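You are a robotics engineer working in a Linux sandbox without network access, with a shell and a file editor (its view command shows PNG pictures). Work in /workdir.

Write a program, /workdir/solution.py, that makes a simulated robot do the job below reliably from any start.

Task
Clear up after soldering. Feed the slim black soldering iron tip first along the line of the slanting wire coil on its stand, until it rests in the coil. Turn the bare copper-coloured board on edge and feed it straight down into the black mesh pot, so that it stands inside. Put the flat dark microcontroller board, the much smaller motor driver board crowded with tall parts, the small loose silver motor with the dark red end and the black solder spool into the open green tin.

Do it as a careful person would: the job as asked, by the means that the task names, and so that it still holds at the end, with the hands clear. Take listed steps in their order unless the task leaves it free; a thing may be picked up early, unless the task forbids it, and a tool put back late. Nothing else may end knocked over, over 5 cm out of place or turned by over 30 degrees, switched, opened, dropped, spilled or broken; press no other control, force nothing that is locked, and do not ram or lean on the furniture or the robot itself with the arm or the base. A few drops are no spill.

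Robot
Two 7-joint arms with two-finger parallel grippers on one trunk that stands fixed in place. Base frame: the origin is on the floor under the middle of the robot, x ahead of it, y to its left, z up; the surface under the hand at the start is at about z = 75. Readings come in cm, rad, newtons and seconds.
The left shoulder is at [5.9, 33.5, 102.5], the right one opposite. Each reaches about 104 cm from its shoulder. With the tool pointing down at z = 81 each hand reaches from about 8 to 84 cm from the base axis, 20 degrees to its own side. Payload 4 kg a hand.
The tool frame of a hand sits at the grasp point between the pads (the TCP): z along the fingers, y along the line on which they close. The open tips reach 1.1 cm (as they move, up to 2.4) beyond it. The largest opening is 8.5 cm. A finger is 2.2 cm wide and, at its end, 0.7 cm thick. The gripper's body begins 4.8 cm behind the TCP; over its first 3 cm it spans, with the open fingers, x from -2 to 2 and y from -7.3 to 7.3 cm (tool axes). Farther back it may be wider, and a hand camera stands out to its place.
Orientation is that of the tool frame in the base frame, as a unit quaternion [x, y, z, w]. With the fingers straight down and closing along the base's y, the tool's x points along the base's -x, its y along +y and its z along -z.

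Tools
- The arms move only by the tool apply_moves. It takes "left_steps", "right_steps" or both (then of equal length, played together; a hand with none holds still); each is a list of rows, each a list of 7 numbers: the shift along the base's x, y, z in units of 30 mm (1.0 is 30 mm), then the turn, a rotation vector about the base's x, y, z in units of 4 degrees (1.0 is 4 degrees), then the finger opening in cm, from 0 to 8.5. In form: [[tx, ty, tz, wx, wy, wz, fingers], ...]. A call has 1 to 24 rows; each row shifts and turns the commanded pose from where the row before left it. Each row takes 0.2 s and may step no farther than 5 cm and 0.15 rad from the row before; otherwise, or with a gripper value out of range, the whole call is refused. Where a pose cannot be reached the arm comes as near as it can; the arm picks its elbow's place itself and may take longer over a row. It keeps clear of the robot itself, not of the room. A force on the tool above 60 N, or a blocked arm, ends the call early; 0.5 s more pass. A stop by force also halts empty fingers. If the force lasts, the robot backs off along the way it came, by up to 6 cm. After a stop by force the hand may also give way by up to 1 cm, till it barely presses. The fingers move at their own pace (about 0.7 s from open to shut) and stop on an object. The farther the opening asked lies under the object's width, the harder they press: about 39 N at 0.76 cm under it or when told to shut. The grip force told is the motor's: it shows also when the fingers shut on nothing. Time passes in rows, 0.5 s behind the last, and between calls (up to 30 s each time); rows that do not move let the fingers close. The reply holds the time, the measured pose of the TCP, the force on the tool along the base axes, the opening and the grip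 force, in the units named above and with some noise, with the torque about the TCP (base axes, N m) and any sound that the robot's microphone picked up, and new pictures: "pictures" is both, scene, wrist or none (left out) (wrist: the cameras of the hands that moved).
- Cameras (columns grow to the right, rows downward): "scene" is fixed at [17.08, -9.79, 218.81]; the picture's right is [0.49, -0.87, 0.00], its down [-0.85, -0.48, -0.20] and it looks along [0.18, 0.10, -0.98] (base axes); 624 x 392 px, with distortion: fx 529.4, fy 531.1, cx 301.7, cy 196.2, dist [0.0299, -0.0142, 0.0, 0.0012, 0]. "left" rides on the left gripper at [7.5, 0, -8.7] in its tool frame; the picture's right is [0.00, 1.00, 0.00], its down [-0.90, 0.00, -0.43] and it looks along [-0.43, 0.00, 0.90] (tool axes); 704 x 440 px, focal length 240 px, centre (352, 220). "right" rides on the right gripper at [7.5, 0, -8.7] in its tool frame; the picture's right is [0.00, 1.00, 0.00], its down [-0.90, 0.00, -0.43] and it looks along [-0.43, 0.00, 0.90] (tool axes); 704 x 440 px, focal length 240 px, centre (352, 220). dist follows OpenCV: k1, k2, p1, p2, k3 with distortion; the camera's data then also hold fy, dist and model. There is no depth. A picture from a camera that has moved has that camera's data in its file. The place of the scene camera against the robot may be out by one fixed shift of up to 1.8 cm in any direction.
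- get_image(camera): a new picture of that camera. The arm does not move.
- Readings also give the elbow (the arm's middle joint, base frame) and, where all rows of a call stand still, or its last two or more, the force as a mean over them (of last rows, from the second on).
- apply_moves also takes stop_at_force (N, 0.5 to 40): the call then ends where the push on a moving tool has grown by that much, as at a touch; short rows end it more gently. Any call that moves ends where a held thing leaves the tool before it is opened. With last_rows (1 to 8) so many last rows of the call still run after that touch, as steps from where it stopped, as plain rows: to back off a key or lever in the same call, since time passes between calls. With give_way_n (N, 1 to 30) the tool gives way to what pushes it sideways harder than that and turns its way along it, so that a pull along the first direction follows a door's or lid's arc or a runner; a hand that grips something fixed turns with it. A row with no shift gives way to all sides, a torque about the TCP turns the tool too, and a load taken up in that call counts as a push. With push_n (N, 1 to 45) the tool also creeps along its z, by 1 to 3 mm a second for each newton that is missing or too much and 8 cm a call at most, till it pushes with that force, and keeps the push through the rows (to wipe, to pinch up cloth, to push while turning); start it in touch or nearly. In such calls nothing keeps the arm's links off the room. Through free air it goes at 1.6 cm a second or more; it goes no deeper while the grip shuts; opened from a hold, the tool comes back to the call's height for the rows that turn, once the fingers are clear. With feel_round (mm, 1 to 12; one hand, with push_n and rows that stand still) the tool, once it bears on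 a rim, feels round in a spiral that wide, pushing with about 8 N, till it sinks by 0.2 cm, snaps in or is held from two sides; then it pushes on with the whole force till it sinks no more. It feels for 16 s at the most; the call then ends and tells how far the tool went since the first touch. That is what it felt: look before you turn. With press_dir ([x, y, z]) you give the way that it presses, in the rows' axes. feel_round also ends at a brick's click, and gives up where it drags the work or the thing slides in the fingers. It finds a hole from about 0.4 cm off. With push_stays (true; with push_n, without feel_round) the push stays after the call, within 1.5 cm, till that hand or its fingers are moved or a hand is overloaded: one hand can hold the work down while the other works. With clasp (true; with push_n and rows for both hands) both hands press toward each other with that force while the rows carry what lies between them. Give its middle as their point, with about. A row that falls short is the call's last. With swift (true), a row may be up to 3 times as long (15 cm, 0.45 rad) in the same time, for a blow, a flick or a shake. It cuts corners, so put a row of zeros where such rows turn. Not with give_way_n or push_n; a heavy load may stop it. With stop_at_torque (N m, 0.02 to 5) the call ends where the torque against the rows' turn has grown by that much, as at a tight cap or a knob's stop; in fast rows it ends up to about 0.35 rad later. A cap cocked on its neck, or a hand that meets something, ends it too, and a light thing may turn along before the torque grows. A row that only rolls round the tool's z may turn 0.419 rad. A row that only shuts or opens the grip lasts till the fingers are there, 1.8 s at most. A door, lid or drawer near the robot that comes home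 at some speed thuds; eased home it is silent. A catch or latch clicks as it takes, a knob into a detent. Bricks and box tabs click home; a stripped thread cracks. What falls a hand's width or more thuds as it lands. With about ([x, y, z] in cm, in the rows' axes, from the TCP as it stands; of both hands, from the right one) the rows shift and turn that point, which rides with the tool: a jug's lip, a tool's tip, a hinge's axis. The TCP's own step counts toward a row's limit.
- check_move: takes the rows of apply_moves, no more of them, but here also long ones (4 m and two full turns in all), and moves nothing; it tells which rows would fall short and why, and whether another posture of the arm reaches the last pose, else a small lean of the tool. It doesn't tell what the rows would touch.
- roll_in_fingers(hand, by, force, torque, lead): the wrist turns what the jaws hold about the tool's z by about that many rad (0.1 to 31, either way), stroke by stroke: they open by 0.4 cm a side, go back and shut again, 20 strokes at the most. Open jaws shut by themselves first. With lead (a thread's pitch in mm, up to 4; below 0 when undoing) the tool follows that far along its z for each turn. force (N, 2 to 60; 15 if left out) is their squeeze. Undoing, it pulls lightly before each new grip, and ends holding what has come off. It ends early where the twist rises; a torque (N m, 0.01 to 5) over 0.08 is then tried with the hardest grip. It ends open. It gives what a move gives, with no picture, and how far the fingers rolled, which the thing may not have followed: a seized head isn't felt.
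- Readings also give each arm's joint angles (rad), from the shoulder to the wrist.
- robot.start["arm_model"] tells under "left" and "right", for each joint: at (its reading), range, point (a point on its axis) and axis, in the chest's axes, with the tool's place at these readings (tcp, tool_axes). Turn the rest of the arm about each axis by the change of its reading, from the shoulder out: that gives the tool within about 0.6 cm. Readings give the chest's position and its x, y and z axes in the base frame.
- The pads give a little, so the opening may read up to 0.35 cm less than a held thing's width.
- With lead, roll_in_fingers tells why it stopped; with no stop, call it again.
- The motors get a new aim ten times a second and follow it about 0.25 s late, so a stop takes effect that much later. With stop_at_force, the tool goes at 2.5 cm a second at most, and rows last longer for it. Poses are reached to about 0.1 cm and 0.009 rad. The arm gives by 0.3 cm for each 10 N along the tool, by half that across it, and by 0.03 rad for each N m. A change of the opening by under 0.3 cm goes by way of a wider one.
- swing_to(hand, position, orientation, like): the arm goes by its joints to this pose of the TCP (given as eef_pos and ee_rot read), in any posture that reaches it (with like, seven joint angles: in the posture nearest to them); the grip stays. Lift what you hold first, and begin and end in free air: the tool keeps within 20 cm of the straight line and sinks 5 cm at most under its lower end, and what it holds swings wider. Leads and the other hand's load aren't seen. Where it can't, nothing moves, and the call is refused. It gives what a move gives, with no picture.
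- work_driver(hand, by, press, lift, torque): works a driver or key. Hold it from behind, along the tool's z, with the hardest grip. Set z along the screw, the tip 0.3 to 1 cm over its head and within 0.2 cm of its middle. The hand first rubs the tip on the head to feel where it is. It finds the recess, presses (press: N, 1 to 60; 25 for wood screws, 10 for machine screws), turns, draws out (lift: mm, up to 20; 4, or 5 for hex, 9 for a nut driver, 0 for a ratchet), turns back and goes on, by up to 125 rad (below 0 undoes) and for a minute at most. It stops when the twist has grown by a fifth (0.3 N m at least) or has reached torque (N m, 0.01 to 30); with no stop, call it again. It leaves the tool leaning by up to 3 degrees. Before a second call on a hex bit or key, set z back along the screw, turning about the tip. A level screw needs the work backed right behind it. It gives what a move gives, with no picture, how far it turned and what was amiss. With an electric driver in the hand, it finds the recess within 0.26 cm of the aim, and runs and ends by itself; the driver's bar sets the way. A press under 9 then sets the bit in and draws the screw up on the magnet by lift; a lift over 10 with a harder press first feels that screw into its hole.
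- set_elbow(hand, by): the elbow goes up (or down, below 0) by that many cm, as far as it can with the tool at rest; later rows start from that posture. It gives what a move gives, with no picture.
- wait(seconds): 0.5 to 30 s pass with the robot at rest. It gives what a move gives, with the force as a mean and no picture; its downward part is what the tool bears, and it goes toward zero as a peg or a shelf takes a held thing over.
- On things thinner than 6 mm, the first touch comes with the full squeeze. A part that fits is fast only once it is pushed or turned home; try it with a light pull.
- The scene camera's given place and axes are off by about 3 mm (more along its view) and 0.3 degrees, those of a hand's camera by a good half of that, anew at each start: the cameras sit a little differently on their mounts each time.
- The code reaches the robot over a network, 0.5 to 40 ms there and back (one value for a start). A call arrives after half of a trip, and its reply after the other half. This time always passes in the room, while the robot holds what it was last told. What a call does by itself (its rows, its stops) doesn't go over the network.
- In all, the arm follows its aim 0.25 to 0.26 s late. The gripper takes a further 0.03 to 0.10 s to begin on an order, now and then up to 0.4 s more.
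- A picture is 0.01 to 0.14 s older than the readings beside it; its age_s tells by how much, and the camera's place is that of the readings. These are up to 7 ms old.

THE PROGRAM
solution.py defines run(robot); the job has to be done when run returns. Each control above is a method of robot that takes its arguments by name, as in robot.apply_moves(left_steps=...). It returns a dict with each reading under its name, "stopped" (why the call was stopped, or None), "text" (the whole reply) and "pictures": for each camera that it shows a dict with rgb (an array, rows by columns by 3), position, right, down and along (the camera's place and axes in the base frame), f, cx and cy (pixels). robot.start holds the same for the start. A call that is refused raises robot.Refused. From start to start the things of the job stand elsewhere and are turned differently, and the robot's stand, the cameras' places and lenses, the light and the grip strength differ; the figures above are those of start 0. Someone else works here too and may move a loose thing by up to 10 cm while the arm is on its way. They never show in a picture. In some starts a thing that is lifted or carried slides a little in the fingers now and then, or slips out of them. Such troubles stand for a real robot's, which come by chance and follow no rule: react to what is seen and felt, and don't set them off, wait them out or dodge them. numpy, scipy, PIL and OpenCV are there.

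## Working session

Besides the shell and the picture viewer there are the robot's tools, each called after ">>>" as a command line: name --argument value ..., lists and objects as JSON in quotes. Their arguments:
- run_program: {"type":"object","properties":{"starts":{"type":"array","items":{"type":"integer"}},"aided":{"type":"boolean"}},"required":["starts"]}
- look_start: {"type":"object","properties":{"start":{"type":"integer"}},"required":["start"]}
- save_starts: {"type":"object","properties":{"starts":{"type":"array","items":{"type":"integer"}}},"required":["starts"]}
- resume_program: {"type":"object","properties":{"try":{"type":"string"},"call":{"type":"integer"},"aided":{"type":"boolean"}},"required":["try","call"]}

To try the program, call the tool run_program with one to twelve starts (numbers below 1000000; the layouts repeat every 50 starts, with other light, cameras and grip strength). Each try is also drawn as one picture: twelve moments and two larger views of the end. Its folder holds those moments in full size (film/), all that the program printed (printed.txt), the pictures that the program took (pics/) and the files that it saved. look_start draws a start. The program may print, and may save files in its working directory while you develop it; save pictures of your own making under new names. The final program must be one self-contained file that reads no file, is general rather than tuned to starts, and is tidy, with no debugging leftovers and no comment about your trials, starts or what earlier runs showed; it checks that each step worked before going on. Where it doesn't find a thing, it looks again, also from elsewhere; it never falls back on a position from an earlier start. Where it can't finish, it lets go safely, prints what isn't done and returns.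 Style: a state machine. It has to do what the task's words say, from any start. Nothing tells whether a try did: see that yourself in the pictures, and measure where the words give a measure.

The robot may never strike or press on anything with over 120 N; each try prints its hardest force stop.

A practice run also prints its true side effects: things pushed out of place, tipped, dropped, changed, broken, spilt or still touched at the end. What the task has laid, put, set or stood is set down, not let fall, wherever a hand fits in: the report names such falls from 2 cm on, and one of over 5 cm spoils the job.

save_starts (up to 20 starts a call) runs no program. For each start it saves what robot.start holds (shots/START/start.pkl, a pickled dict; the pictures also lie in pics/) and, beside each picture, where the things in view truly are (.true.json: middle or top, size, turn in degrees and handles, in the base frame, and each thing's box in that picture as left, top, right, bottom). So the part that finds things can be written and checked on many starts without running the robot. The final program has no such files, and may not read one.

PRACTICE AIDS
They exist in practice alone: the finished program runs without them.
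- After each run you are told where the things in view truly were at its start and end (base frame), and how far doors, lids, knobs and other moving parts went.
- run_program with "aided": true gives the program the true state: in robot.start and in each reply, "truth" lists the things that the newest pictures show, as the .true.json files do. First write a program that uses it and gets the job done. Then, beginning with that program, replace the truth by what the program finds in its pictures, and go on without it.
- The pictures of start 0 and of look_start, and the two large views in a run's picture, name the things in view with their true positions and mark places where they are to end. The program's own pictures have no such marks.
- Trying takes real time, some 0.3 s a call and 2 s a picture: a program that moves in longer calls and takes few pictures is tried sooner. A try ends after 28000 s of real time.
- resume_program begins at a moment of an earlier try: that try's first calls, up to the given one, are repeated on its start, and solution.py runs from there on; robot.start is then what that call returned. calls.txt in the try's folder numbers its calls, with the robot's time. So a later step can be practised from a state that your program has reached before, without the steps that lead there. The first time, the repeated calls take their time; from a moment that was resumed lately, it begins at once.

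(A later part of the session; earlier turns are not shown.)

```bash
cd /workdir; cat src/b_models.py
```

```text
# ---------------------------------------------------------------- what the things look like

@dataclass(frozen=True)
class Mark:
    """Points, at one height in a thing's own frame, where a cue is expected (or ruled out)."""
    cue: str
    z: float
    points: np.ndarray
    weight: float = 1.0
    normals: np.ndarray = None                  # directions across an edge, in rad
    absent: bool = False


def segment(a, b, spacing=0.12):
    count = max(2, int(np.linalg.norm(np.subtract(b, a)) / spacing))
    return np.linspace(a, b, count)


def edges(z, lines, weight=1.0, absent=False):
    parts = [segment(a, b) for a, b in lines]
    normals = [np.full(len(p), np.arctan2(*(p[-1] - p[0])[::-1]) + np.pi / 2) for p in parts]
    return Mark('edge', z, np.vstack(parts), weight, np.concatenate(normals), absent)


def outline(x, y, corner=0.0):
    """The sides of a rectangle with these half sizes."""
    a, b = x - corner, y - corner
    return [((-a, y), (a, y)), ((-a, -y), (a, -y)), ((x, -b), (x, b)), ((-x, -b), (-x, b))]


def circle(radius, spacing=0.12):
    angles = np.linspace(0, 2 * np.pi, max(6, int(2 * np.pi * radius / spacing)), endpoint=False)
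    return radius * np.column_stack([np.cos(angles), np.sin(angles)])


def rings(z, radii, weight=1.0):
    points = np.vstack([circle(r) for r in radii])
    return Mark('edge', z, points, weight, np.arctan2(points[:, 1], points[:, 0]))


def patch(cue, z, boxes, weight=1.0, absent=False):
    """A cue that fills boxes given as (x0, x1, y0, y1)."""
    points = []
    for x0, x1, y0, y1 in boxes:
        spacing = max(0.12, np.sqrt((x1 - x0) * (y1 - y0) / 600))
        xs, ys = (np.linspace(a, b, max(1, round((b - a) / spacing)) + 1) for a, b in ((x0, x1), (y0, y1)))
        points += itertools.product(xs, ys)
    return Mark(cue, z, np.array(points), weight, absent=absent)


def stroke(cue, z, lines, weight=1.0, absent=False):
    return Mark(cue, z, np.vstack([segment(a, b) for a, b in lines]), weight, absent=absent)


def border(cue, z, x, y, weight=1.0, absent=False):
    return stroke(cue, z, outline(x, y), weight, absent)


def hoop(cue, z, radii, weight=1.0, absent=False):
    return Mark(cue, z, np.vstack([circle(r) for r in radii]), weight, absent=absent)


@dataclass(frozen=True, eq=False)
class Model:
    """A thing in one of its resting positions; its frame is under its middle, on the surface."""
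    name: str
    size: tuple
    marks: tuple
    period: float                               # turn after which it looks the same; 0 if round
    sure: float                                 # score from which a match counts
    round: bool = False

    @property
    def radius(self):
        return max(np.linalg.norm(m.points, axis=1).max() for m in self.marks)


COIL_SLANT = 55.0
COIL_AXIS = np.array([np.cos(np.radians(COIL_SLANT)), 0.0, np.sin(np.radians(COIL_SLANT))])
COIL_SEAT = np.array([-1.89, 0.0, 1.2])         # where the tip comes to rest, in the stand's frame
COIL_LENGTH = 5.7
COIL_MOUTH = COIL_SEAT + COIL_LENGTH * COIL_AXIS


def coil_slice(z, half):
    x = COIL_SEAT[0] + (z - COIL_SEAT[2]) / np.tan(np.radians(COIL_SLANT))
    return patch('brass', z, [(x - half, x + half, -half, half)], 0.6)


def blade_edges(z, side):
    """The leading or trailing edges of the drone's propeller, which reaches out over the bench."""
    widths = ((1.8, 0.5), (4.0, 0.9), (5.8, 1.15), (7.5, 1.05), (9.4, 0.72), (11.0, 0.25))
    return edges(z, [((end * a[0], end * side * a[1]), (end * b[0], end * side * b[1]))
                     for end in (1, -1) for a, b in zip(widths, widths[1:])])


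MODELS = [
    Model('tin', (17.0, 13.0, 5.0), (
        edges(5.0, outline(8.4, 6.4, 0.8)),
        patch('green', 3.5, [(-8, 8, -6, 6)]),
        border('green', 5.0, 8.0, 6.0),
        border('green', 5.0, 9.1, 7.1, absent=True)), 180, 0.55),
    Model('board', (5.0, 6.6, 0.16), (
        edges(0.16, outline(2.5, 3.3)),
        patch('copper', 0.16, [(-2.3, 2.3, -3.1, 3.1)]),
        border('copper', 0.16, 2.3, 3.1),
        border('copper', 0.16, 2.9, 3.7, 2, absent=True)), 180, 0.6),
    Model('pot', (8.0, 8.0, 9.8), (
        rings(9.8, (3.72, 4.0), 3),
        rings(0.3, (3.75, 3.95)),
        hoop('coloured', 9.8, (3.86,), 2, absent=True)), 0, 0.33, round=True),
    Model('stand', (6.0, 3.0, 6.4), (
        edges(0.3, outline(3.0, 1.5)),
        coil_slice(2.05, 0.4), coil_slice(3.5, 0.5), coil_slice(5.0, 0.6),
        border('brass', 3.5, 3.4, 2.2, 2, absent=True)), 360, 0.55),
    Model('iron', (12.5, 1.3, 1.3), (
        edges(0.65, [((-5.8, 0.6), (-0.5, 0.66)), ((0.8, 0.52), (3.3, 0.52))], 0.7),
        edges(0.65, [((-5.8, -0.6), (-0.5, -0.66)), ((0.8, -0.52), (3.3, -0.52))], 0.7),
        edges(0.65, [((3.8, y), (6.0, y / 3)) for y in (-0.2, 0.2)]),
        edges(0.65, [((3.55, -0.5), (3.55, 0.5))], 0.5),
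        edges(0.65, [((-6.25, -0.3), (-6.25, 0.3))], 0.3),
        stroke('white', 0.65, [((3.7, 0), (6.0, 0))], 0.7),
        stroke('dark', 0.65, [((-1.0, y), (3.3, y)) for y in (-0.36, 0.36)], 0.7),
        edges(0.65, [((4.0, y), (6.0, y)) for y in (-0.65, 0.65)], absent=True),
        edges(0.65, [((6.6, y), (7.6, y)) for y in (-0.2, 0.2)], absent=True),
        edges(0.65, [((-7.6, y), (-6.7, y)) for y in (-0.6, -0.2, 0.2, 0.6)], absent=True),
        edges(0.65, [((-6.0, y), (6.0, y)) for y in (-1.4, 1.4)], absent=True),
        stroke('white', 0.65, [((6.6, 0), (7.6, 0))], absent=True),
        stroke('busy', 0.65, [((4.2, y), (6.0, y)) for y in (-0.65, 0.65)], 2, absent=True),
        stroke('coloured', 0.65, [((-6.0, 0), (6.0, 0))], 2, absent=True)), 360, 0.4),
    Model('controller', (5.6, 6.9, 1.4), (
        edges(0.3, outline(2.8, 3.45)),
        patch('blue', 0.3, [(-2.5, 2.5, -3.3, 2.9)]),
        border('blue', 0.3, 3.3, 3.95, 2, absent=True),
        patch('brass', 1.05, [(-2.7, -2.55, -1.1, 3.1)], 0.4),
        patch('brass', 1.05, [(2.55, 2.7, -1.1, 3.1)], 0.4),
        patch('white', 0.65, [(-1.25, -0.45, -1.55, -1.25), (-0.2, 1.0, -2.15, -1.85),
                             (-1.5, -1.0, -3.3, -2.8)], 0.4)), 360, 0.36),
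    Model('driver', (4.4, 2.4, 2.7), (
        patch('busy', 1.5, [(-1.6, 1.7, -0.8, 0.8)]),
        stroke('brass', 1.5, [((-1.85, 0.6), (-1.25, 0.0))]),
        stroke('brass', 2.05, [((-1.3, 0.0), (0.1, 0.85))]),
        stroke('brass', 2.4, [((0.7, 0.5), (1.1, 0.25)), ((1.2, -0.7), (1.4, -0.9))], 0.7),
        stroke('white', 2.4, [((-0.3, -0.55), (1.4, 0.0)), ((0.3, 0.2), (0.55, -0.25))]),
        stroke('white', 1.5, [((1.6, -0.1), (2.0, -0.1))], 0.5),
        patch('red', 0.65, [(-0.9, -0.3, 0.25, 0.6)], 0.7),
        patch('blue', 0.3, [(-1.1, 0.0, -1.1, -0.75), (0.0, 1.5, 0.9, 1.15)]),
        edges(0.3, [((-1.2, y), (1.5, y)) for y in (-1.2, 1.2)], 0.5),
        border('busy', 1.5, 2.9, 1.9, 2, absent=True),
        border('copper', 1.5, 2.9, 1.9, 3, absent=True),
        stroke('white', 2.05, [((-1.3, 0.0), (0.0, 0.8))], absent=True),
        stroke('brass', 2.4, [((-0.1, -0.5), (0.9, -0.2))], absent=True)), 360, 0.46),
    Model('motor', (2.4, 2.8, 2.4), (
        edges(1.5, [((-1.22, -1.3), (-1.22, 1.3)), ((1.22, -1.3), (1.22, 1.3))]),
        patch('white', 2.05, [(-1.1, 1.1, -0.9, 1.25)]),
        patch('red', 2.05, [(-1.1, 1.1, -1.45, -1.1)], 0.7),
        patch('white', 1.5, [(-0.1, 0.1, 1.6, 2.2)], 0.3),
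        patch('white', 1.5, [(-1.9, -1.6, -1.5, 1.5), (1.6, 1.9, -1.5, 1.5), (-1.2, 1.2, -2.0, -1.5)],
              2, absent=True)), 360, 0.46),
    Model('spool', (4.4, 4.4, 3.4), (
        rings(2.05, (2.17,)),
        rings(2.05, (1.62,)),
        hoop('brass', 2.05, (0.12, 0.3), 0.7),
        hoop('dark', 2.05, (1.2, 1.9), 1.5),
        hoop('brass', 2.05, (1.2, 1.9), 2, absent=True)), 0, 0.55, round=True),
    Model('propeller', (22.8, 2.4, 24.3), (
        blade_edges(22.0, -1),
        blade_edges(22.6, 1),
        hoop('brass', 20.0, (0.9, 1.2), 0.7),
        stroke('coloured', 22.6, [((3 * x, 0), (9 * x, 0)) for x in (1, -1)], absent=True),
        stroke('busy', 22.6, [((6 * x, 0), (9 * x, 0)) for x in (1, -1)], absent=True)), 180, 0.35),
]


# Marks for things that don't lie level. The coil's are in the frame of the iron that rests in it.
COIL_MARKS = (patch('brass', 0.6, [(0.7, 3.3, -0.65, 0.65)]),
              stroke('brass', 0.6, [((0.5, y), (3.5, y)) for y in (-1.1, 1.1)], 2, absent=True),
              stroke('brass', 0.6, [((0.0, -0.6), (0.0, 0.6))], 2, absent=True))
HANDLE_MARKS = (edges(0.6, [((-5.6, 0.62), (-0.2, 0.64))]),
                edges(0.6, [((-5.6, -0.62), (-0.2, -0.64))]),
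                edges(0.6, [((-6.25, -0.3), (-6.25, 0.3))], 0.3),
                edges(0.6, [((-5.6, y), (-0.2, y)) for y in (-1.4, 1.4)], absent=True))
SHADED_BOARD_MARKS = (patch('coloured', 0.08, [(-2.3, 2.3, -3.1, 3.1)]),
                      border('coloured', 0.08, 2.2, 3.0),
                      border('coloured', 0.08, 3.0, 4.1, 2, absent=True))
```

```bash
cd /workdir; cat src/c_vision.py src/d_arm.py
```

```text
# ---------------------------------------------------------------- pictures

LAST_ROW = 336                                  # below this row a picture shows little but the gripper


class View:
    """A hand camera's picture, in log colours relative to the bench, with the camera's pose."""

    def __init__(self, picture, mount, bench_colour, opening, load=None):
        u, _, v = np.linalg.svd(np.column_stack([picture[k] for k in ('right', 'down', 'along')]))
        self.nominal = Pose(np.array(picture['position'], float), u @ v)
        self.tool = self.nominal @ CAMERA.inverse()
        self.K = np.array([[picture['f'], 0, picture['cx'] - 0.5], [0, picture['f'], picture['cy'] - 0.5], [0, 0, 1]])
        self.rgb = picture['rgb']
        self.correct(mount, bench_colour)
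        self.past_fingers = np.zeros(self.rgb.shape[:2], np.float32)
        self.past_fingers[2:LAST_ROW, 2:-2] = 1
        for box, side in itertools.product(gripper_boxes(opening)[:6], (1, -1)):
            self.hide(self.past_fingers, self.tool.apply(corners(box) * (1, side, 1)), 5)
        self.free = self.past_fingers.copy()    # pixels that neither the hand nor its load hides
        if load:
            self.hide(self.free, (self.tool @ load.pose).apply(corners(bounds(load.model))), 10)

    def correct(self, mount, bench_colour):
        self.pose = self.nominal @ mount
        self.image = np.log((self.rgb / bench_colour + 0.15) / 1.15).astype(np.float32)

    def hide(self, mask, points, margin):
        hull = cv2.convexHull(np.clip(self.project(points), -3000, 3000).astype(np.int32))
        cv2.fillConvexPoly(mask, hull, 0)
        cv2.polylines(mask, [hull], True, 0, 2 * margin)

    def project(self, points):
        q = self.pose.local(points) @ self.K.T
        return q[..., :2] / np.maximum(q[..., 2:], 1e-3)

    def rays(self, pixels, pose=None):
        return np.column_stack([pixels, np.ones(len(pixels))]) @ np.linalg.inv(self.K).T @ (pose or self.pose).R.T

    def hit(self, pixels, z, pose=None):
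        """Where the rays through these pixels meet a level plane."""
        pose = pose or self.pose
        rays = self.rays(pixels, pose)
        return pose.p + rays * ((z - pose.p[2]) / rays[:, 2:])

    def homography(self, z):
        """Maps (x, y, 1) on a level plane to pixels."""
        return self.K @ self.pose.R.T @ np.column_stack([[1, 0, 0], [0, 1, 0], z * UP - self.pose.p])

    def footprint(self, z):
        """Bounds of what the camera sees steeply enough of a level plane."""
        rays = self.rays(np.mgrid[0:705:16, 0:LAST_ROW + 1:12].reshape(2, -1).T)
        rays = rays[rays[:, 2] < -0.55 * np.linalg.norm(rays, axis=1)]
        spots = self.pose.p[:2] + rays[:, :2] * (z - self.pose.p[2]) / rays[:, 2:]
        return (*(spots.min(axis=0) - 2), *(spots.max(axis=0) + 2)) if len(spots) else (0, 0, 0, 0)

    def flatten(self, z, grid):
        """The picture laid on a level plane, and how far each cell of it is to be trusted."""
        to_pixels = self.homography(z) @ grid.matrix
        flags = cv2.WARP_INVERSE_MAP | cv2.INTER_LINEAR
        image = cv2.warpPerspective(self.image, to_pixels, grid.shape[::-1], flags=flags, borderMode=cv2.BORDER_REPLICATE)
        free = cv2.warpPerspective(self.free, to_pixels, grid.shape[::-1], flags=flags)
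        dx, dy, dz = grid.xs[None, :] - self.pose.p[0], grid.ys[:, None] - self.pose.p[1], z - self.pose.p[2]
        ahead = dx * self.pose.R[0, 2] + dy * self.pose.R[1, 2] + dz * self.pose.R[2, 2] > 0
        steep = -dz / np.sqrt(dx ** 2 + dy ** 2 + dz ** 2)
        return image, (free * ahead * ramp(steep, 0.62, 0.95)).astype(np.float32)


class Grid:
    """Cells on a level plane; columns run along x, rows along y."""

    def __init__(self, x0, y0, x1, y1, per_cm):
        self.origin, self.per_cm = np.array([x0, y0], float), per_cm
        self.xs = x0 + np.arange(round((x1 - x0) * per_cm)) / per_cm
        self.ys = y0 + np.arange(round((y1 - y0) * per_cm)) / per_cm
        self.shape = len(self.ys), len(self.xs)
        self.matrix = np.array([[1 / per_cm, 0, x0], [0, 1 / per_cm, y0], [0, 0, 1]])

    def crop(self, bounds):
        """The part of the grid within these bounds, and its cells."""
        (i0, i1), (j0, j1) = np.searchsorted(self.xs, bounds[::2]), np.searchsorted(self.ys, bounds[1::2])
        corners = self.origin + np.array([[i0, j0], [i1, j1]]) / self.per_cm
        return Grid(*corners.ravel(), self.per_cm), np.s_[j0:j1, i0:i1]

    def sample(self, image, points):
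        cells = ((np.asarray(points)[:, :2] - self.origin) * self.per_cm).T[::-1]
        return ndimage.map_coordinates(image, cells, order=1, mode='nearest')


def bench_colour(views):
    """The usual colour of the bench in pictures that look down on it."""
    pixels = np.mgrid[8:700:8, 8:230:8].reshape(2, -1).T
    samples = []
    for view in views:
        x, y = view.hit(pixels, BENCH).T[:2]
        u, v = pixels[(x > 48) & (x < 72) & (abs(y) < 45)].T
        samples.append(view.rgb[v, u])
    return np.maximum(np.median(np.vstack(samples), axis=0), 5)


CUES = ('edge', 'edge45', 'busy', 'green', 'copper', 'blue', 'red', 'brass', 'white', 'dark', 'coloured')


def cue_maps(image, trust, per_cm):
    """How much each cell of a flattened picture looks like each of the things' materials."""
    def top_hat(x, width):
        side = int(width * per_cm) | 1
        return cv2.morphologyEx(x, cv2.MORPH_TOPHAT, np.ones((side, side), np.uint8))

    light = cv2.transform(image, np.full((1, 3), 1 / 3))
    soft = cv2.GaussianBlur(image, (0, 0), 0.06 * per_cm)
    a, b = soft[..., 0] - soft[..., 1], soft[..., 2] - soft[..., 1]
    smooth = cv2.GaussianBlur(light, (0, 0), 0.05 * per_cm + 0.2)
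    gx, gy = (cv2.Scharr(smooth, cv2.CV_32F, *d) for d in ((1, 0), (0, 1)))
    energy = gx * gx + gy * gy
    quiet = max(np.median(energy[trust > 0][::3]), 1e-6)
    edge = energy + 8 * quiet
    chroma = cv2.magnitude(a, b)
    return {
        'edge': (gx * gx - gy * gy) / edge,
        'edge45': 2 * gx * gy / edge,
        'busy': ramp(np.sqrt(energy) * per_cm / 32, 0.4, 1.6),
        'green': ramp(-a, 0.06, 0.14) * ramp(-b, 0.12, 0.25),
        'copper': ramp(a, 0.08, 0.18) * ramp(-b, 0.2, 0.32) * ramp(light, 0.45, 0.8),
        'blue': ramp(b - a, 0.06, 0.18) * ramp(b, -0.1, -0.02),
        'red': ramp(a, 0.08, 0.3) * ramp(a + b, 0.0, 0.15),
        'brass': ramp(top_hat(a - b, 2.4), 0.12, 0.45) * ramp(a - b, 0.1, 0.35),
        'white': ramp(top_hat(light, 3.4), 0.3, 0.8) * ramp(light, 0.2, 0.6) * ramp(chroma, 0.3, 0.18),
        'dark': ramp(light, 0.75, 0.3),
        'coloured': ramp(chroma, 0.15, 0.3)}


@dataclass(frozen=True)
class Match:
    model: Model
    pose: Pose
    score: float
    seen: float = 1.0                           # the share of the thing that was in view

    @property
    def sure(self):
        return self.score >= self.model.sure


def combine(marks, values):
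    """Weighted geometric mean over the expected marks, lowered by those that should be absent."""
    norm = sum(m.weight for m in marks if not m.absent)
    logs = [m.weight * np.log(np.clip(1 - v if m.absent else v + 0.02, 0.02, 1)) for m, v in zip(marks, values)]
    return np.exp(sum(logs) / norm)


def climb(score, start, step):
    """The nearest peak of a function of a few variables."""
    simplex = np.vstack([start, start + step * np.eye(len(start))])
    best = minimize(lambda v: -score(v), start, method='Nelder-Mead',
                    options=dict(initial_simplex=simplex, xatol=0.004, fatol=1e-4))
    return best.x, -best.fun


class Evidence:
    """Cues from several views, fused on level planes, and the search for things in them."""

    def __init__(self, views, area, per_cm):
        self.views, self.grid, self.planes = views, Grid(*area, per_cm), {}

    def plane(self, z):
        z = round(z, 2)
        if z not in self.planes:
            total = np.full(self.grid.shape, 0.03, np.float32)
            sums = {cue: np.zeros_like(total) for cue in CUES}
            for view in self.views:
                part, cells = self.grid.crop(view.footprint(z))
                if min(part.shape) < 8:
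                    continue
                image, trust = view.flatten(z, part)
                if not trust.any():
                    continue
                total[cells] += trust
                for cue, value in cue_maps(image, trust, self.grid.per_cm).items():
                    sums[cue][cells] += value * trust
            self.planes[z] = {cue: value / total for cue, value in sums.items()} | {'seen': 1 - 0.03 / total}
        return self.planes[z]

    @staticmethod
    def terms(mark, yaw):
        """A mark turned by yaw: its points and, for each cue map, the points' weights."""
        c, s = heading(yaw)[:2]
        points = mark.points @ [[c, s], [-s, c]]
        share = np.full(len(points), 1 / len(points))
        if mark.normals is None:
            return points, {mark.cue: share}
        double = 2 * (mark.normals + np.radians(yaw))
        return points, {'edge': share * np.cos(double), 'edge45': share * np.sin(double)}

    def values(self, model, x, y, yaw, floor):
        """For each mark: its cue's mean where it is in view, and how much of it is."""
        values, shares = [], []
        for mark in model.marks:
            points, weights = self.terms(mark, yaw)
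            plane, points = self.plane(floor + mark.z), points + (x, y)
            shares.append(self.grid.sample(plane['seen'], points).mean())
            values.append(sum(self.grid.sample(plane[c], points) @ w for c, w in weights.items()) / max(shares[-1], 0.2))
        return values, shares

    def polish(self, model, x, y, yaw, floor, thorough=False):
        """The best match near this pose; a thorough search also tries the poses round it and the thing turned about."""
        lever = np.radians(model.radius)
        start = np.array([x, y, yaw * lever])

        def score(v):
            values = self.values(model, v[0], v[1], v[2] / lever, floor)[0]
            return combine(model.marks, values) * (1 - 0.01 * np.sum((v - start)[:2] ** 2))

        starts = [start]
        for about in np.arange(0, model.period, 180) if thorough else ():
            nearby = start + (0, 0, about * lever) + 0.35 * (np.array(list(np.ndindex(3, 3, 3))) - 1)
            starts += sorted(nearby, key=score)[-2:]
        (x, y, turned), top = max((climb(score, v, 0.15) for v in starts), key=lambda peak: peak[1])
        seen = np.mean(self.values(model, x, y, turned / lever, floor)[1])
        return Match(model, standing(x, y, turned / lever, floor), float(top), float(seen))

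    def search(self, model, floor=BENCH, count=1, allowed=None):
        """The best matches of a model, the best first."""
        skip = max(1, round(self.grid.per_cm / 4))
        per_cm = self.grid.per_cm / skip
        xs, ys = np.meshgrid(self.grid.xs[::skip], self.grid.ys[::skip])
        pad = int(model.radius * per_cm) + 2
        coarse = {(cue, mark.z): np.pad(cv2.GaussianBlur(image, (0, 0), 0.4 * skip)[::skip, ::skip], pad)
                  for mark in model.marks for cue, image in self.plane(floor + mark.z).items() if cue.startswith(mark.cue)}
        steps = max(1, int(np.radians(model.period) * model.radius / 0.6))
        best = best_yaw = 0
        for yaw in np.arange(steps) * model.period / steps:
            values = []
            for mark in model.marks:
                points, weights = self.terms(mark, yaw)
                chosen = np.unique(np.linspace(0, len(points) - 1, 31 if steps > 1 else 97).astype(int))
                cells = np.round(points[chosen] * per_cm).astype(int) + pad
                value = np.zeros(xs.shape, np.float32)
                for cue, weight in weights.items():
                    for (i, j), w in zip(cells, weight[chosen] * len(points) / len(chosen)):
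                        cv2.scaleAdd(coarse[cue, mark.z][j:j + xs.shape[0], i:i + xs.shape[1]], w, value, value)
                values.append(value)
            score = combine(model.marks, values)
            best_yaw, best = np.where(score > best, yaw, best_yaw), np.maximum(score, best)
        if allowed is not None:
            best = best * allowed(xs, ys)
        matches = []
        for _ in range(count + 1):
            peak = np.unravel_index(best.argmax(), best.shape)
            if best[peak] > 0:
                matches.append(self.polish(model, xs[peak], ys[peak], best_yaw[peak], floor))
            best = best * (np.hypot(xs - xs[peak], ys - ys[peak]) > max(2.5, 0.7 * model.radius))
        return sorted(matches, key=lambda m: -m.score * min(1, m.seen / 0.8))[:count]


class Sight:
    """Cues in one picture, for a thing that doesn't lie level."""

    def __init__(self, view, point):
        self.view = view
        per_cm = view.K[0, 0] / view.pose.local(point)[2]
        self.cues = cue_maps(view.image, view.past_fingers, per_cm) | {'seen': view.past_fingers}

    def values(self, marks, pose):
        values = []
        for mark in marks:
            points = np.column_stack([mark.points, np.full(len(mark.points), mark.z)])
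            pixels = self.view.project(pose.apply(points))

            def at(cue):
                return ndimage.map_coordinates(self.cues[cue], pixels.T[::-1], order=1)

            value = at(mark.cue)
            if mark.normals is not None:
                along = np.column_stack([-np.sin(mark.normals), np.cos(mark.normals), 0 * mark.normals])
                du, dv = (self.view.project(pose.apply(points + 0.05 * along)) - pixels).T
                double = 2 * np.arctan2(du, -dv)
                value = value * np.cos(double) + at('edge45') * np.sin(double)
            seen = at('seen')
            values.append(value @ seen / max(seen.sum(), 0.2 * len(seen)))
        return values

    def score(self, marks, pose):
        return float(combine(marks, self.values(marks, pose)))

    def facing(self, pose):
        """The pose of the iron or its coil, rolled about its line until the marks face the camera."""
        middle = pose.apply(SHOULDER * UP)
        y = unit(np.cross(self.view.pose.p - middle, pose.R[:, 0]))
        R = np.column_stack([pose.R[:, 0], y, np.cross(pose.R[:, 0], y)])
        return Pose(middle - R @ (SHOULDER * UP), R)

    def shift(self, marks, pose):
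        """The level shift from this pose at which the marks show best, and how well they do."""
        def score(v):
            return self.score(marks, pose.shifted([*v, 0])) * ramp(np.hypot(*v), 1.8, 1.2)

        best, top = climb(score, np.array(max(itertools.product(np.linspace(-0.8, 0.8, 9), repeat=2), key=score)), 0.1)
        return np.array([*best, 0]), top


def stereo_points(views, top=104.0):
    """Points on whatever rises from the bench, where neighbouring views agree on its height."""
    shrink = np.array([[0.5, 0, -0.25], [0, 0.5, -0.25], [0, 0, 1]])
    small = [cv2.resize(v.image.mean(axis=2)[:236], None, fx=0.5, fy=0.5, interpolation=cv2.INTER_AREA) for v in views]
    size = small[0].shape[::-1]

    def local(x):
        return cv2.blur(x, (5, 5))

    points = []
    for view, image in zip(views, small):
        near = np.argsort([np.linalg.norm(v.pose.p - view.pose.p) for v in views])[1:6]
        eye = view.pose.p[2]
        heights = eye - 1 / np.linspace(1 / (eye - BENCH + 3), 1 / (eye - top), 150)
        mean = local(image)
        spread = np.sqrt(np.maximum(local(image * image) - mean * mean, 0))
        volume = []
        for z in heights:
            likeness = []
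            for k in near:
                to_other = shrink @ views[k].homography(z) @ np.linalg.inv(shrink @ view.homography(z))
                other = cv2.warpPerspective(small[k], to_other, size, flags=cv2.WARP_INVERSE_MAP | cv2.INTER_LINEAR, borderValue=9)
                other_mean = local(other)
                power = spread * spread + local(other * other) - other_mean * other_mean
                match = 2 * (local(image * other) - mean * other_mean) / (power + 0.002)
                likeness.append(match - np.minimum(abs(mean - other_mean) * 1.5, 2))
            first = second = np.full(image.shape, -1, np.float32)
            for x in likeness:
                first, second = np.maximum(first, x), np.maximum(second, np.minimum(first, x))
            volume.append((first + second) / 2)
        volume = np.array(volume)
        level = volume.argmax(axis=0)
        rival = np.where(abs(np.arange(len(heights))[:, None, None] - level) > 4, volume, -1).max(axis=0)
        best = volume.max(axis=0)
        rows, cols = np.nonzero((spread > 0.05) & (best > 0.7) & (best - rival > 0.12) & (heights[level] > BENCH + 1.7))
        points.append(view.hit(np.column_stack([cols, rows]) * 2 + 0.5, heights[level[rows, cols]][:, None]))
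    trees = [cKDTree(p) for p in points]
    cloud = np.vstack(points)
    witnesses = sum(np.isfinite(tree.query(cloud, distance_upper_bound=0.7)[0]) for tree in trees)
    return np.unique(np.round(cloud[witnesses >= 2] / 0.7), axis=0) * 0.7


def calibrate(views, centre):
    """How a camera sits on its mount, from the bench's grain seen by it from several sides."""
    per_cm, half, slack = 14, 20, 11
    grid = Grid(centre[0] - 22, centre[1] - 22, centre[0] + 22, centre[1] + 22, per_cm)
    flats = []
    for view in views:
        image, trust = view.flatten(BENCH, grid)
        light = image.mean(axis=2)
        inside = cv2.erode((trust > 0.3).astype(np.uint8), np.ones((2 * (half + slack) + 1,) * 2, np.uint8), borderValue=0)
        flats.append((cv2.GaussianBlur(light, (0, 0), 1.4) - cv2.GaussianBlur(light, (0, 0), 7), inside))
    pairs = []
    for i, j in itertools.combinations(range(len(views)), 2):
        found = []
        for row, col in np.argwhere((flats[i][1] & flats[j][1])[::half, ::half]) * half:
            wide = half + slack
            piece = flats[i][0][row - half:row + half + 1, col - half:col + half + 1]
            fit = cv2.matchTemplate(flats[j][0][row - wide:row + wide + 1, col - wide:col + wide + 1], piece, cv2.TM_CCOEFF_NORMED)
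            _, top, _, (u, v) = cv2.minMaxLoc(fit)
            if piece.std() < 0.06 and top > 0.7 and 0 < min(u, v) and max(u, v) < 2 * slack:
                du, dv = ((a - b) / (2 * (a + b - 2 * top)) for a, b in (fit[v, [u - 1, u + 1]], fit[[v - 1, v + 1], u]))
                here = np.array([grid.xs[col], grid.ys[row], BENCH])
                there = here + np.array([u + du - slack, v + dv - slack, 0]) / per_cm
                found.append((views[i].project(here), views[j].project(there)))
        if found:
            pairs.append((views[i], views[j], np.array(found)))

    def mount(d):
        return Pose(d[:3], Rotation.from_rotvec(d[3:]).as_matrix())

    def misfit(d):
        parts = [d[:3] / 0.17, d[3:] / 0.003]
        for a, b, pixels in pairs:
            gaps = (a.hit(pixels[:, 0], BENCH, a.nominal @ mount(d)) - b.hit(pixels[:, 1], BENCH, b.nominal @ mount(d)))[:, :2] / 0.03
            parts.append((gaps / (1 + gaps ** 2) ** 0.25).ravel() * np.sqrt(6 / (len(pixels) + 5)))
        return np.concatenate(parts)

    fit = least_squares(misfit, np.zeros(6), x_scale=[1, 1, 1, 0.02, 0.02, 0.02])
    return mount(fit.x), sum(len(px) for _, _, px in pairs)


# ---------------------------------------------------------------- the hands

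class Trouble(Exception):
    """A step went wrong and has to be taken up again."""


class Dropped(Trouble):
    def __init__(self, match):
        super().__init__(f'the {match.model.name} left the fingers')
        self.match = match


def swing_and_azimuth(R):
    """Splits tool axes into the lean from straight down (a rotation vector) and the turn about the vertical."""
    size = np.hypot(R[0, 2], R[1, 2])
    swing = np.array([R[1, 2], -R[0, 2], 0.0]) * np.arctan2(size, -R[2, 2]) / max(size, 1e-9)
    return swing, bearing(cv2.Rodrigues(-swing)[0] @ R[:, 0])


class Hand:
    """One arm with its gripper and camera."""

    def __init__(self, robot, side, readings):
        self.robot, self.side, self.readings = robot, side, readings
        self.sign = 1 if side == 'left' else -1
        self.shoulder = np.array([5.9, 33.5 * self.sign, 102.5])
        self.home = Pose(np.array([40.0, 42.0 * self.sign, 106.0]), pointing_down(0))
        self.usual_posture = list(readings[f'{side}_joint angles'])
        self.aim = 8.5                          # the opening last asked for
        self.load = None
        self.mount = Pose(np.zeros(3))
        self.bench_colour = np.full(3, 40.0)

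    @property
    def pose(self):
        return Pose(np.array(self.readings[f'{self.side}_eef_pos'], float),
                    Rotation.from_quat(self.readings[f'{self.side}_ee_rot']).as_matrix())

    @property
    def width(self):
        return float(np.clip(self.readings[f'{self.side}_grip_width'], 0, 8.5))

    @property
    def wound_up(self):
        """Whether the shoulder has turned round toward its stop."""
        return abs(self.readings[f'{self.side}_joint angles'][0]) > 2.3

    def outward(self, pose):
        """From the shoulder to the wrist."""
        return pose.back(31).p - self.shoulder

    def azimuth(self, pose):
        """The camera side's azimuth, counted so that it never passes the wrist's stop."""
        arm = bearing(self.outward(pose))
        return arm + wrap(swing_and_azimuth(pose.R)[1] - arm)

    def strain(self, pose):
        """How near a pose lies to the arm's limits; infinite beyond them."""
        arm = self.outward(pose)
        span = np.linalg.norm(arm)
        twist = abs(self.azimuth(pose) - bearing(arm))
        if not 25 < span < 71.5 or twist > 150:
            return np.inf
        dip = np.degrees(np.arccos((span ** 2 + 31.4 ** 2 - 42.1 ** 2) / (2 * span * 31.4)))
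        forearm = turn([-arm[1], arm[0], 0], dip) @ arm / span
        bend = np.degrees(np.arccos(np.clip(forearm @ pose.R[:, 2], -1, 1)))
        if bend > 110:
            return np.inf
        return float(ramp(span, 65, 71.5) + ramp(twist, 90, 150) + ramp(bend, 95, 110) + ramp(bend, 20, 0))

    def between(self, a, b, step, angle, eased=False):
        """Poses from a to b, no farther apart than this step and angle."""
        swings = [swing_and_azimuth(pose.R)[0] for pose in (a, b)]
        first, last = self.azimuth(a), self.azimuth(b)
        total = np.degrees(np.linalg.norm(swings[1] - swings[0])) + abs(last - first)
        count = max(np.linalg.norm(b.p - a.p) / step, total / angle, 1e-3)
        shares = np.linspace(0, 1, int(np.ceil(count * (1.5 if eased else 1))) + 1)[1:]
        if eased:
            shares = shares ** 2 * (3 - 2 * shares)
        return [Pose(a.p + (b.p - a.p) * t, cv2.Rodrigues(swings[0] * (1 - t) + swings[1] * t)[0]
                     @ pointing_down(first + (last - first) * t)) for t in shares]

    def rows(self, poses):
        chain = [self.pose, *poses]
        return [[*map(float, (b.p - a.p) / 3), *map(float, np.degrees(Rotation.from_matrix(b.R @ a.R.T).as_rotvec()) / 4),
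                 float(self.aim)] for a, b in zip(chain, chain[1:])]

    def can_follow(self, waypoints):
        """Asks the robot whether the arm gets through these poses."""
        try:
            reply = self.robot.check_move(**{f'{self.side}_steps': self.rows(self.path(waypoints, 40, 50)[:24])})
        except self.robot.Refused:
            return False
        return not reply.get(f'{self.side} hand would fall short')

    def play(self, rows, guard=None):
        """Plays rows; tells whether the guard force ended them."""
        for first in range(0, len(rows), 24):
            options = {'stop_at_force': guard} if guard else {}
            reply = self.robot.apply_moves(**{f'{self.side}_steps': rows[first:first + 24]}, **options)
            self.readings.update(reply)
            stopped = reply['stopped'] or ''
            emptied = 'held thing left' in stopped
            if self.load and (emptied or self.width < max(self.load.width - 0.55, 0.06)):
                load, self.load = self.load, None
                raise Dropped(Match(load.model, self.pose @ load.pose, 0.0))
            if emptied:
                break
            if stopped and guard:
                return True
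            if stopped:
                raise Trouble(f'the {self.side} arm was stopped')
        return False

    def path(self, waypoints, step, angle, eased=False):
        chain = [self.pose, *waypoints]
        return [pose for a, b in zip(chain, chain[1:]) for pose in self.between(a, b, step, angle, eased)]

    def move(self, *waypoints):
        """Goes through free air."""
        step, angle = (3.0, 7.0) if self.load else (4.5, 8.0)
        self.play(self.rows(self.path(waypoints, step, angle, eased=True)))
        distance, angle = self.pose.gap(waypoints[-1])
        if distance > 1.2 or angle > 5:
            raise Trouble(f'the {self.side} arm fell short')

    def swing(self, goal):
        """Goes by the joints into the arm's usual posture."""
        self.readings.update(self.robot.swing_to(hand=self.side, position=goal.p.tolist(), like=self.usual_posture,
                                                 orientation=Rotation.from_matrix(goal.R).as_quat().tolist()))

    def settle(self, goal, tolerance=0.08):
        """Takes out the small error that a move leaves."""
        for _ in range(3):
            distance, angle = self.pose.gap(goal)
            if distance > tolerance or angle > 5 * tolerance:
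                self.play(self.rows([*self.between(self.pose, goal, 1.0, 3.0), goal]))

    def glide(self, *waypoints, step=1.2):
        """Goes gently, close by other things."""
        self.play(self.rows(self.path(waypoints, step, 4.0, eased=True)))

    def creep(self, *waypoints, step, guard):
        """Goes slowly and stops at a touch; tells whether it did."""
        return self.play(self.rows([*self.path(waypoints, step, 2.0), waypoints[-1]]), guard)

    def fingers(self, opening):
        self.aim = float(np.clip(opening, 0, 8.5))
        self.play(self.rows([self.pose] * 3))

    def let_go(self, spare):
        self.load = None
        self.fingers(self.width + spare)

    def look(self):
        picture = self.robot.get_image(camera=self.side)['pictures'][self.side]
        return View(picture, self.mount, self.bench_colour, self.width, self.load)
```

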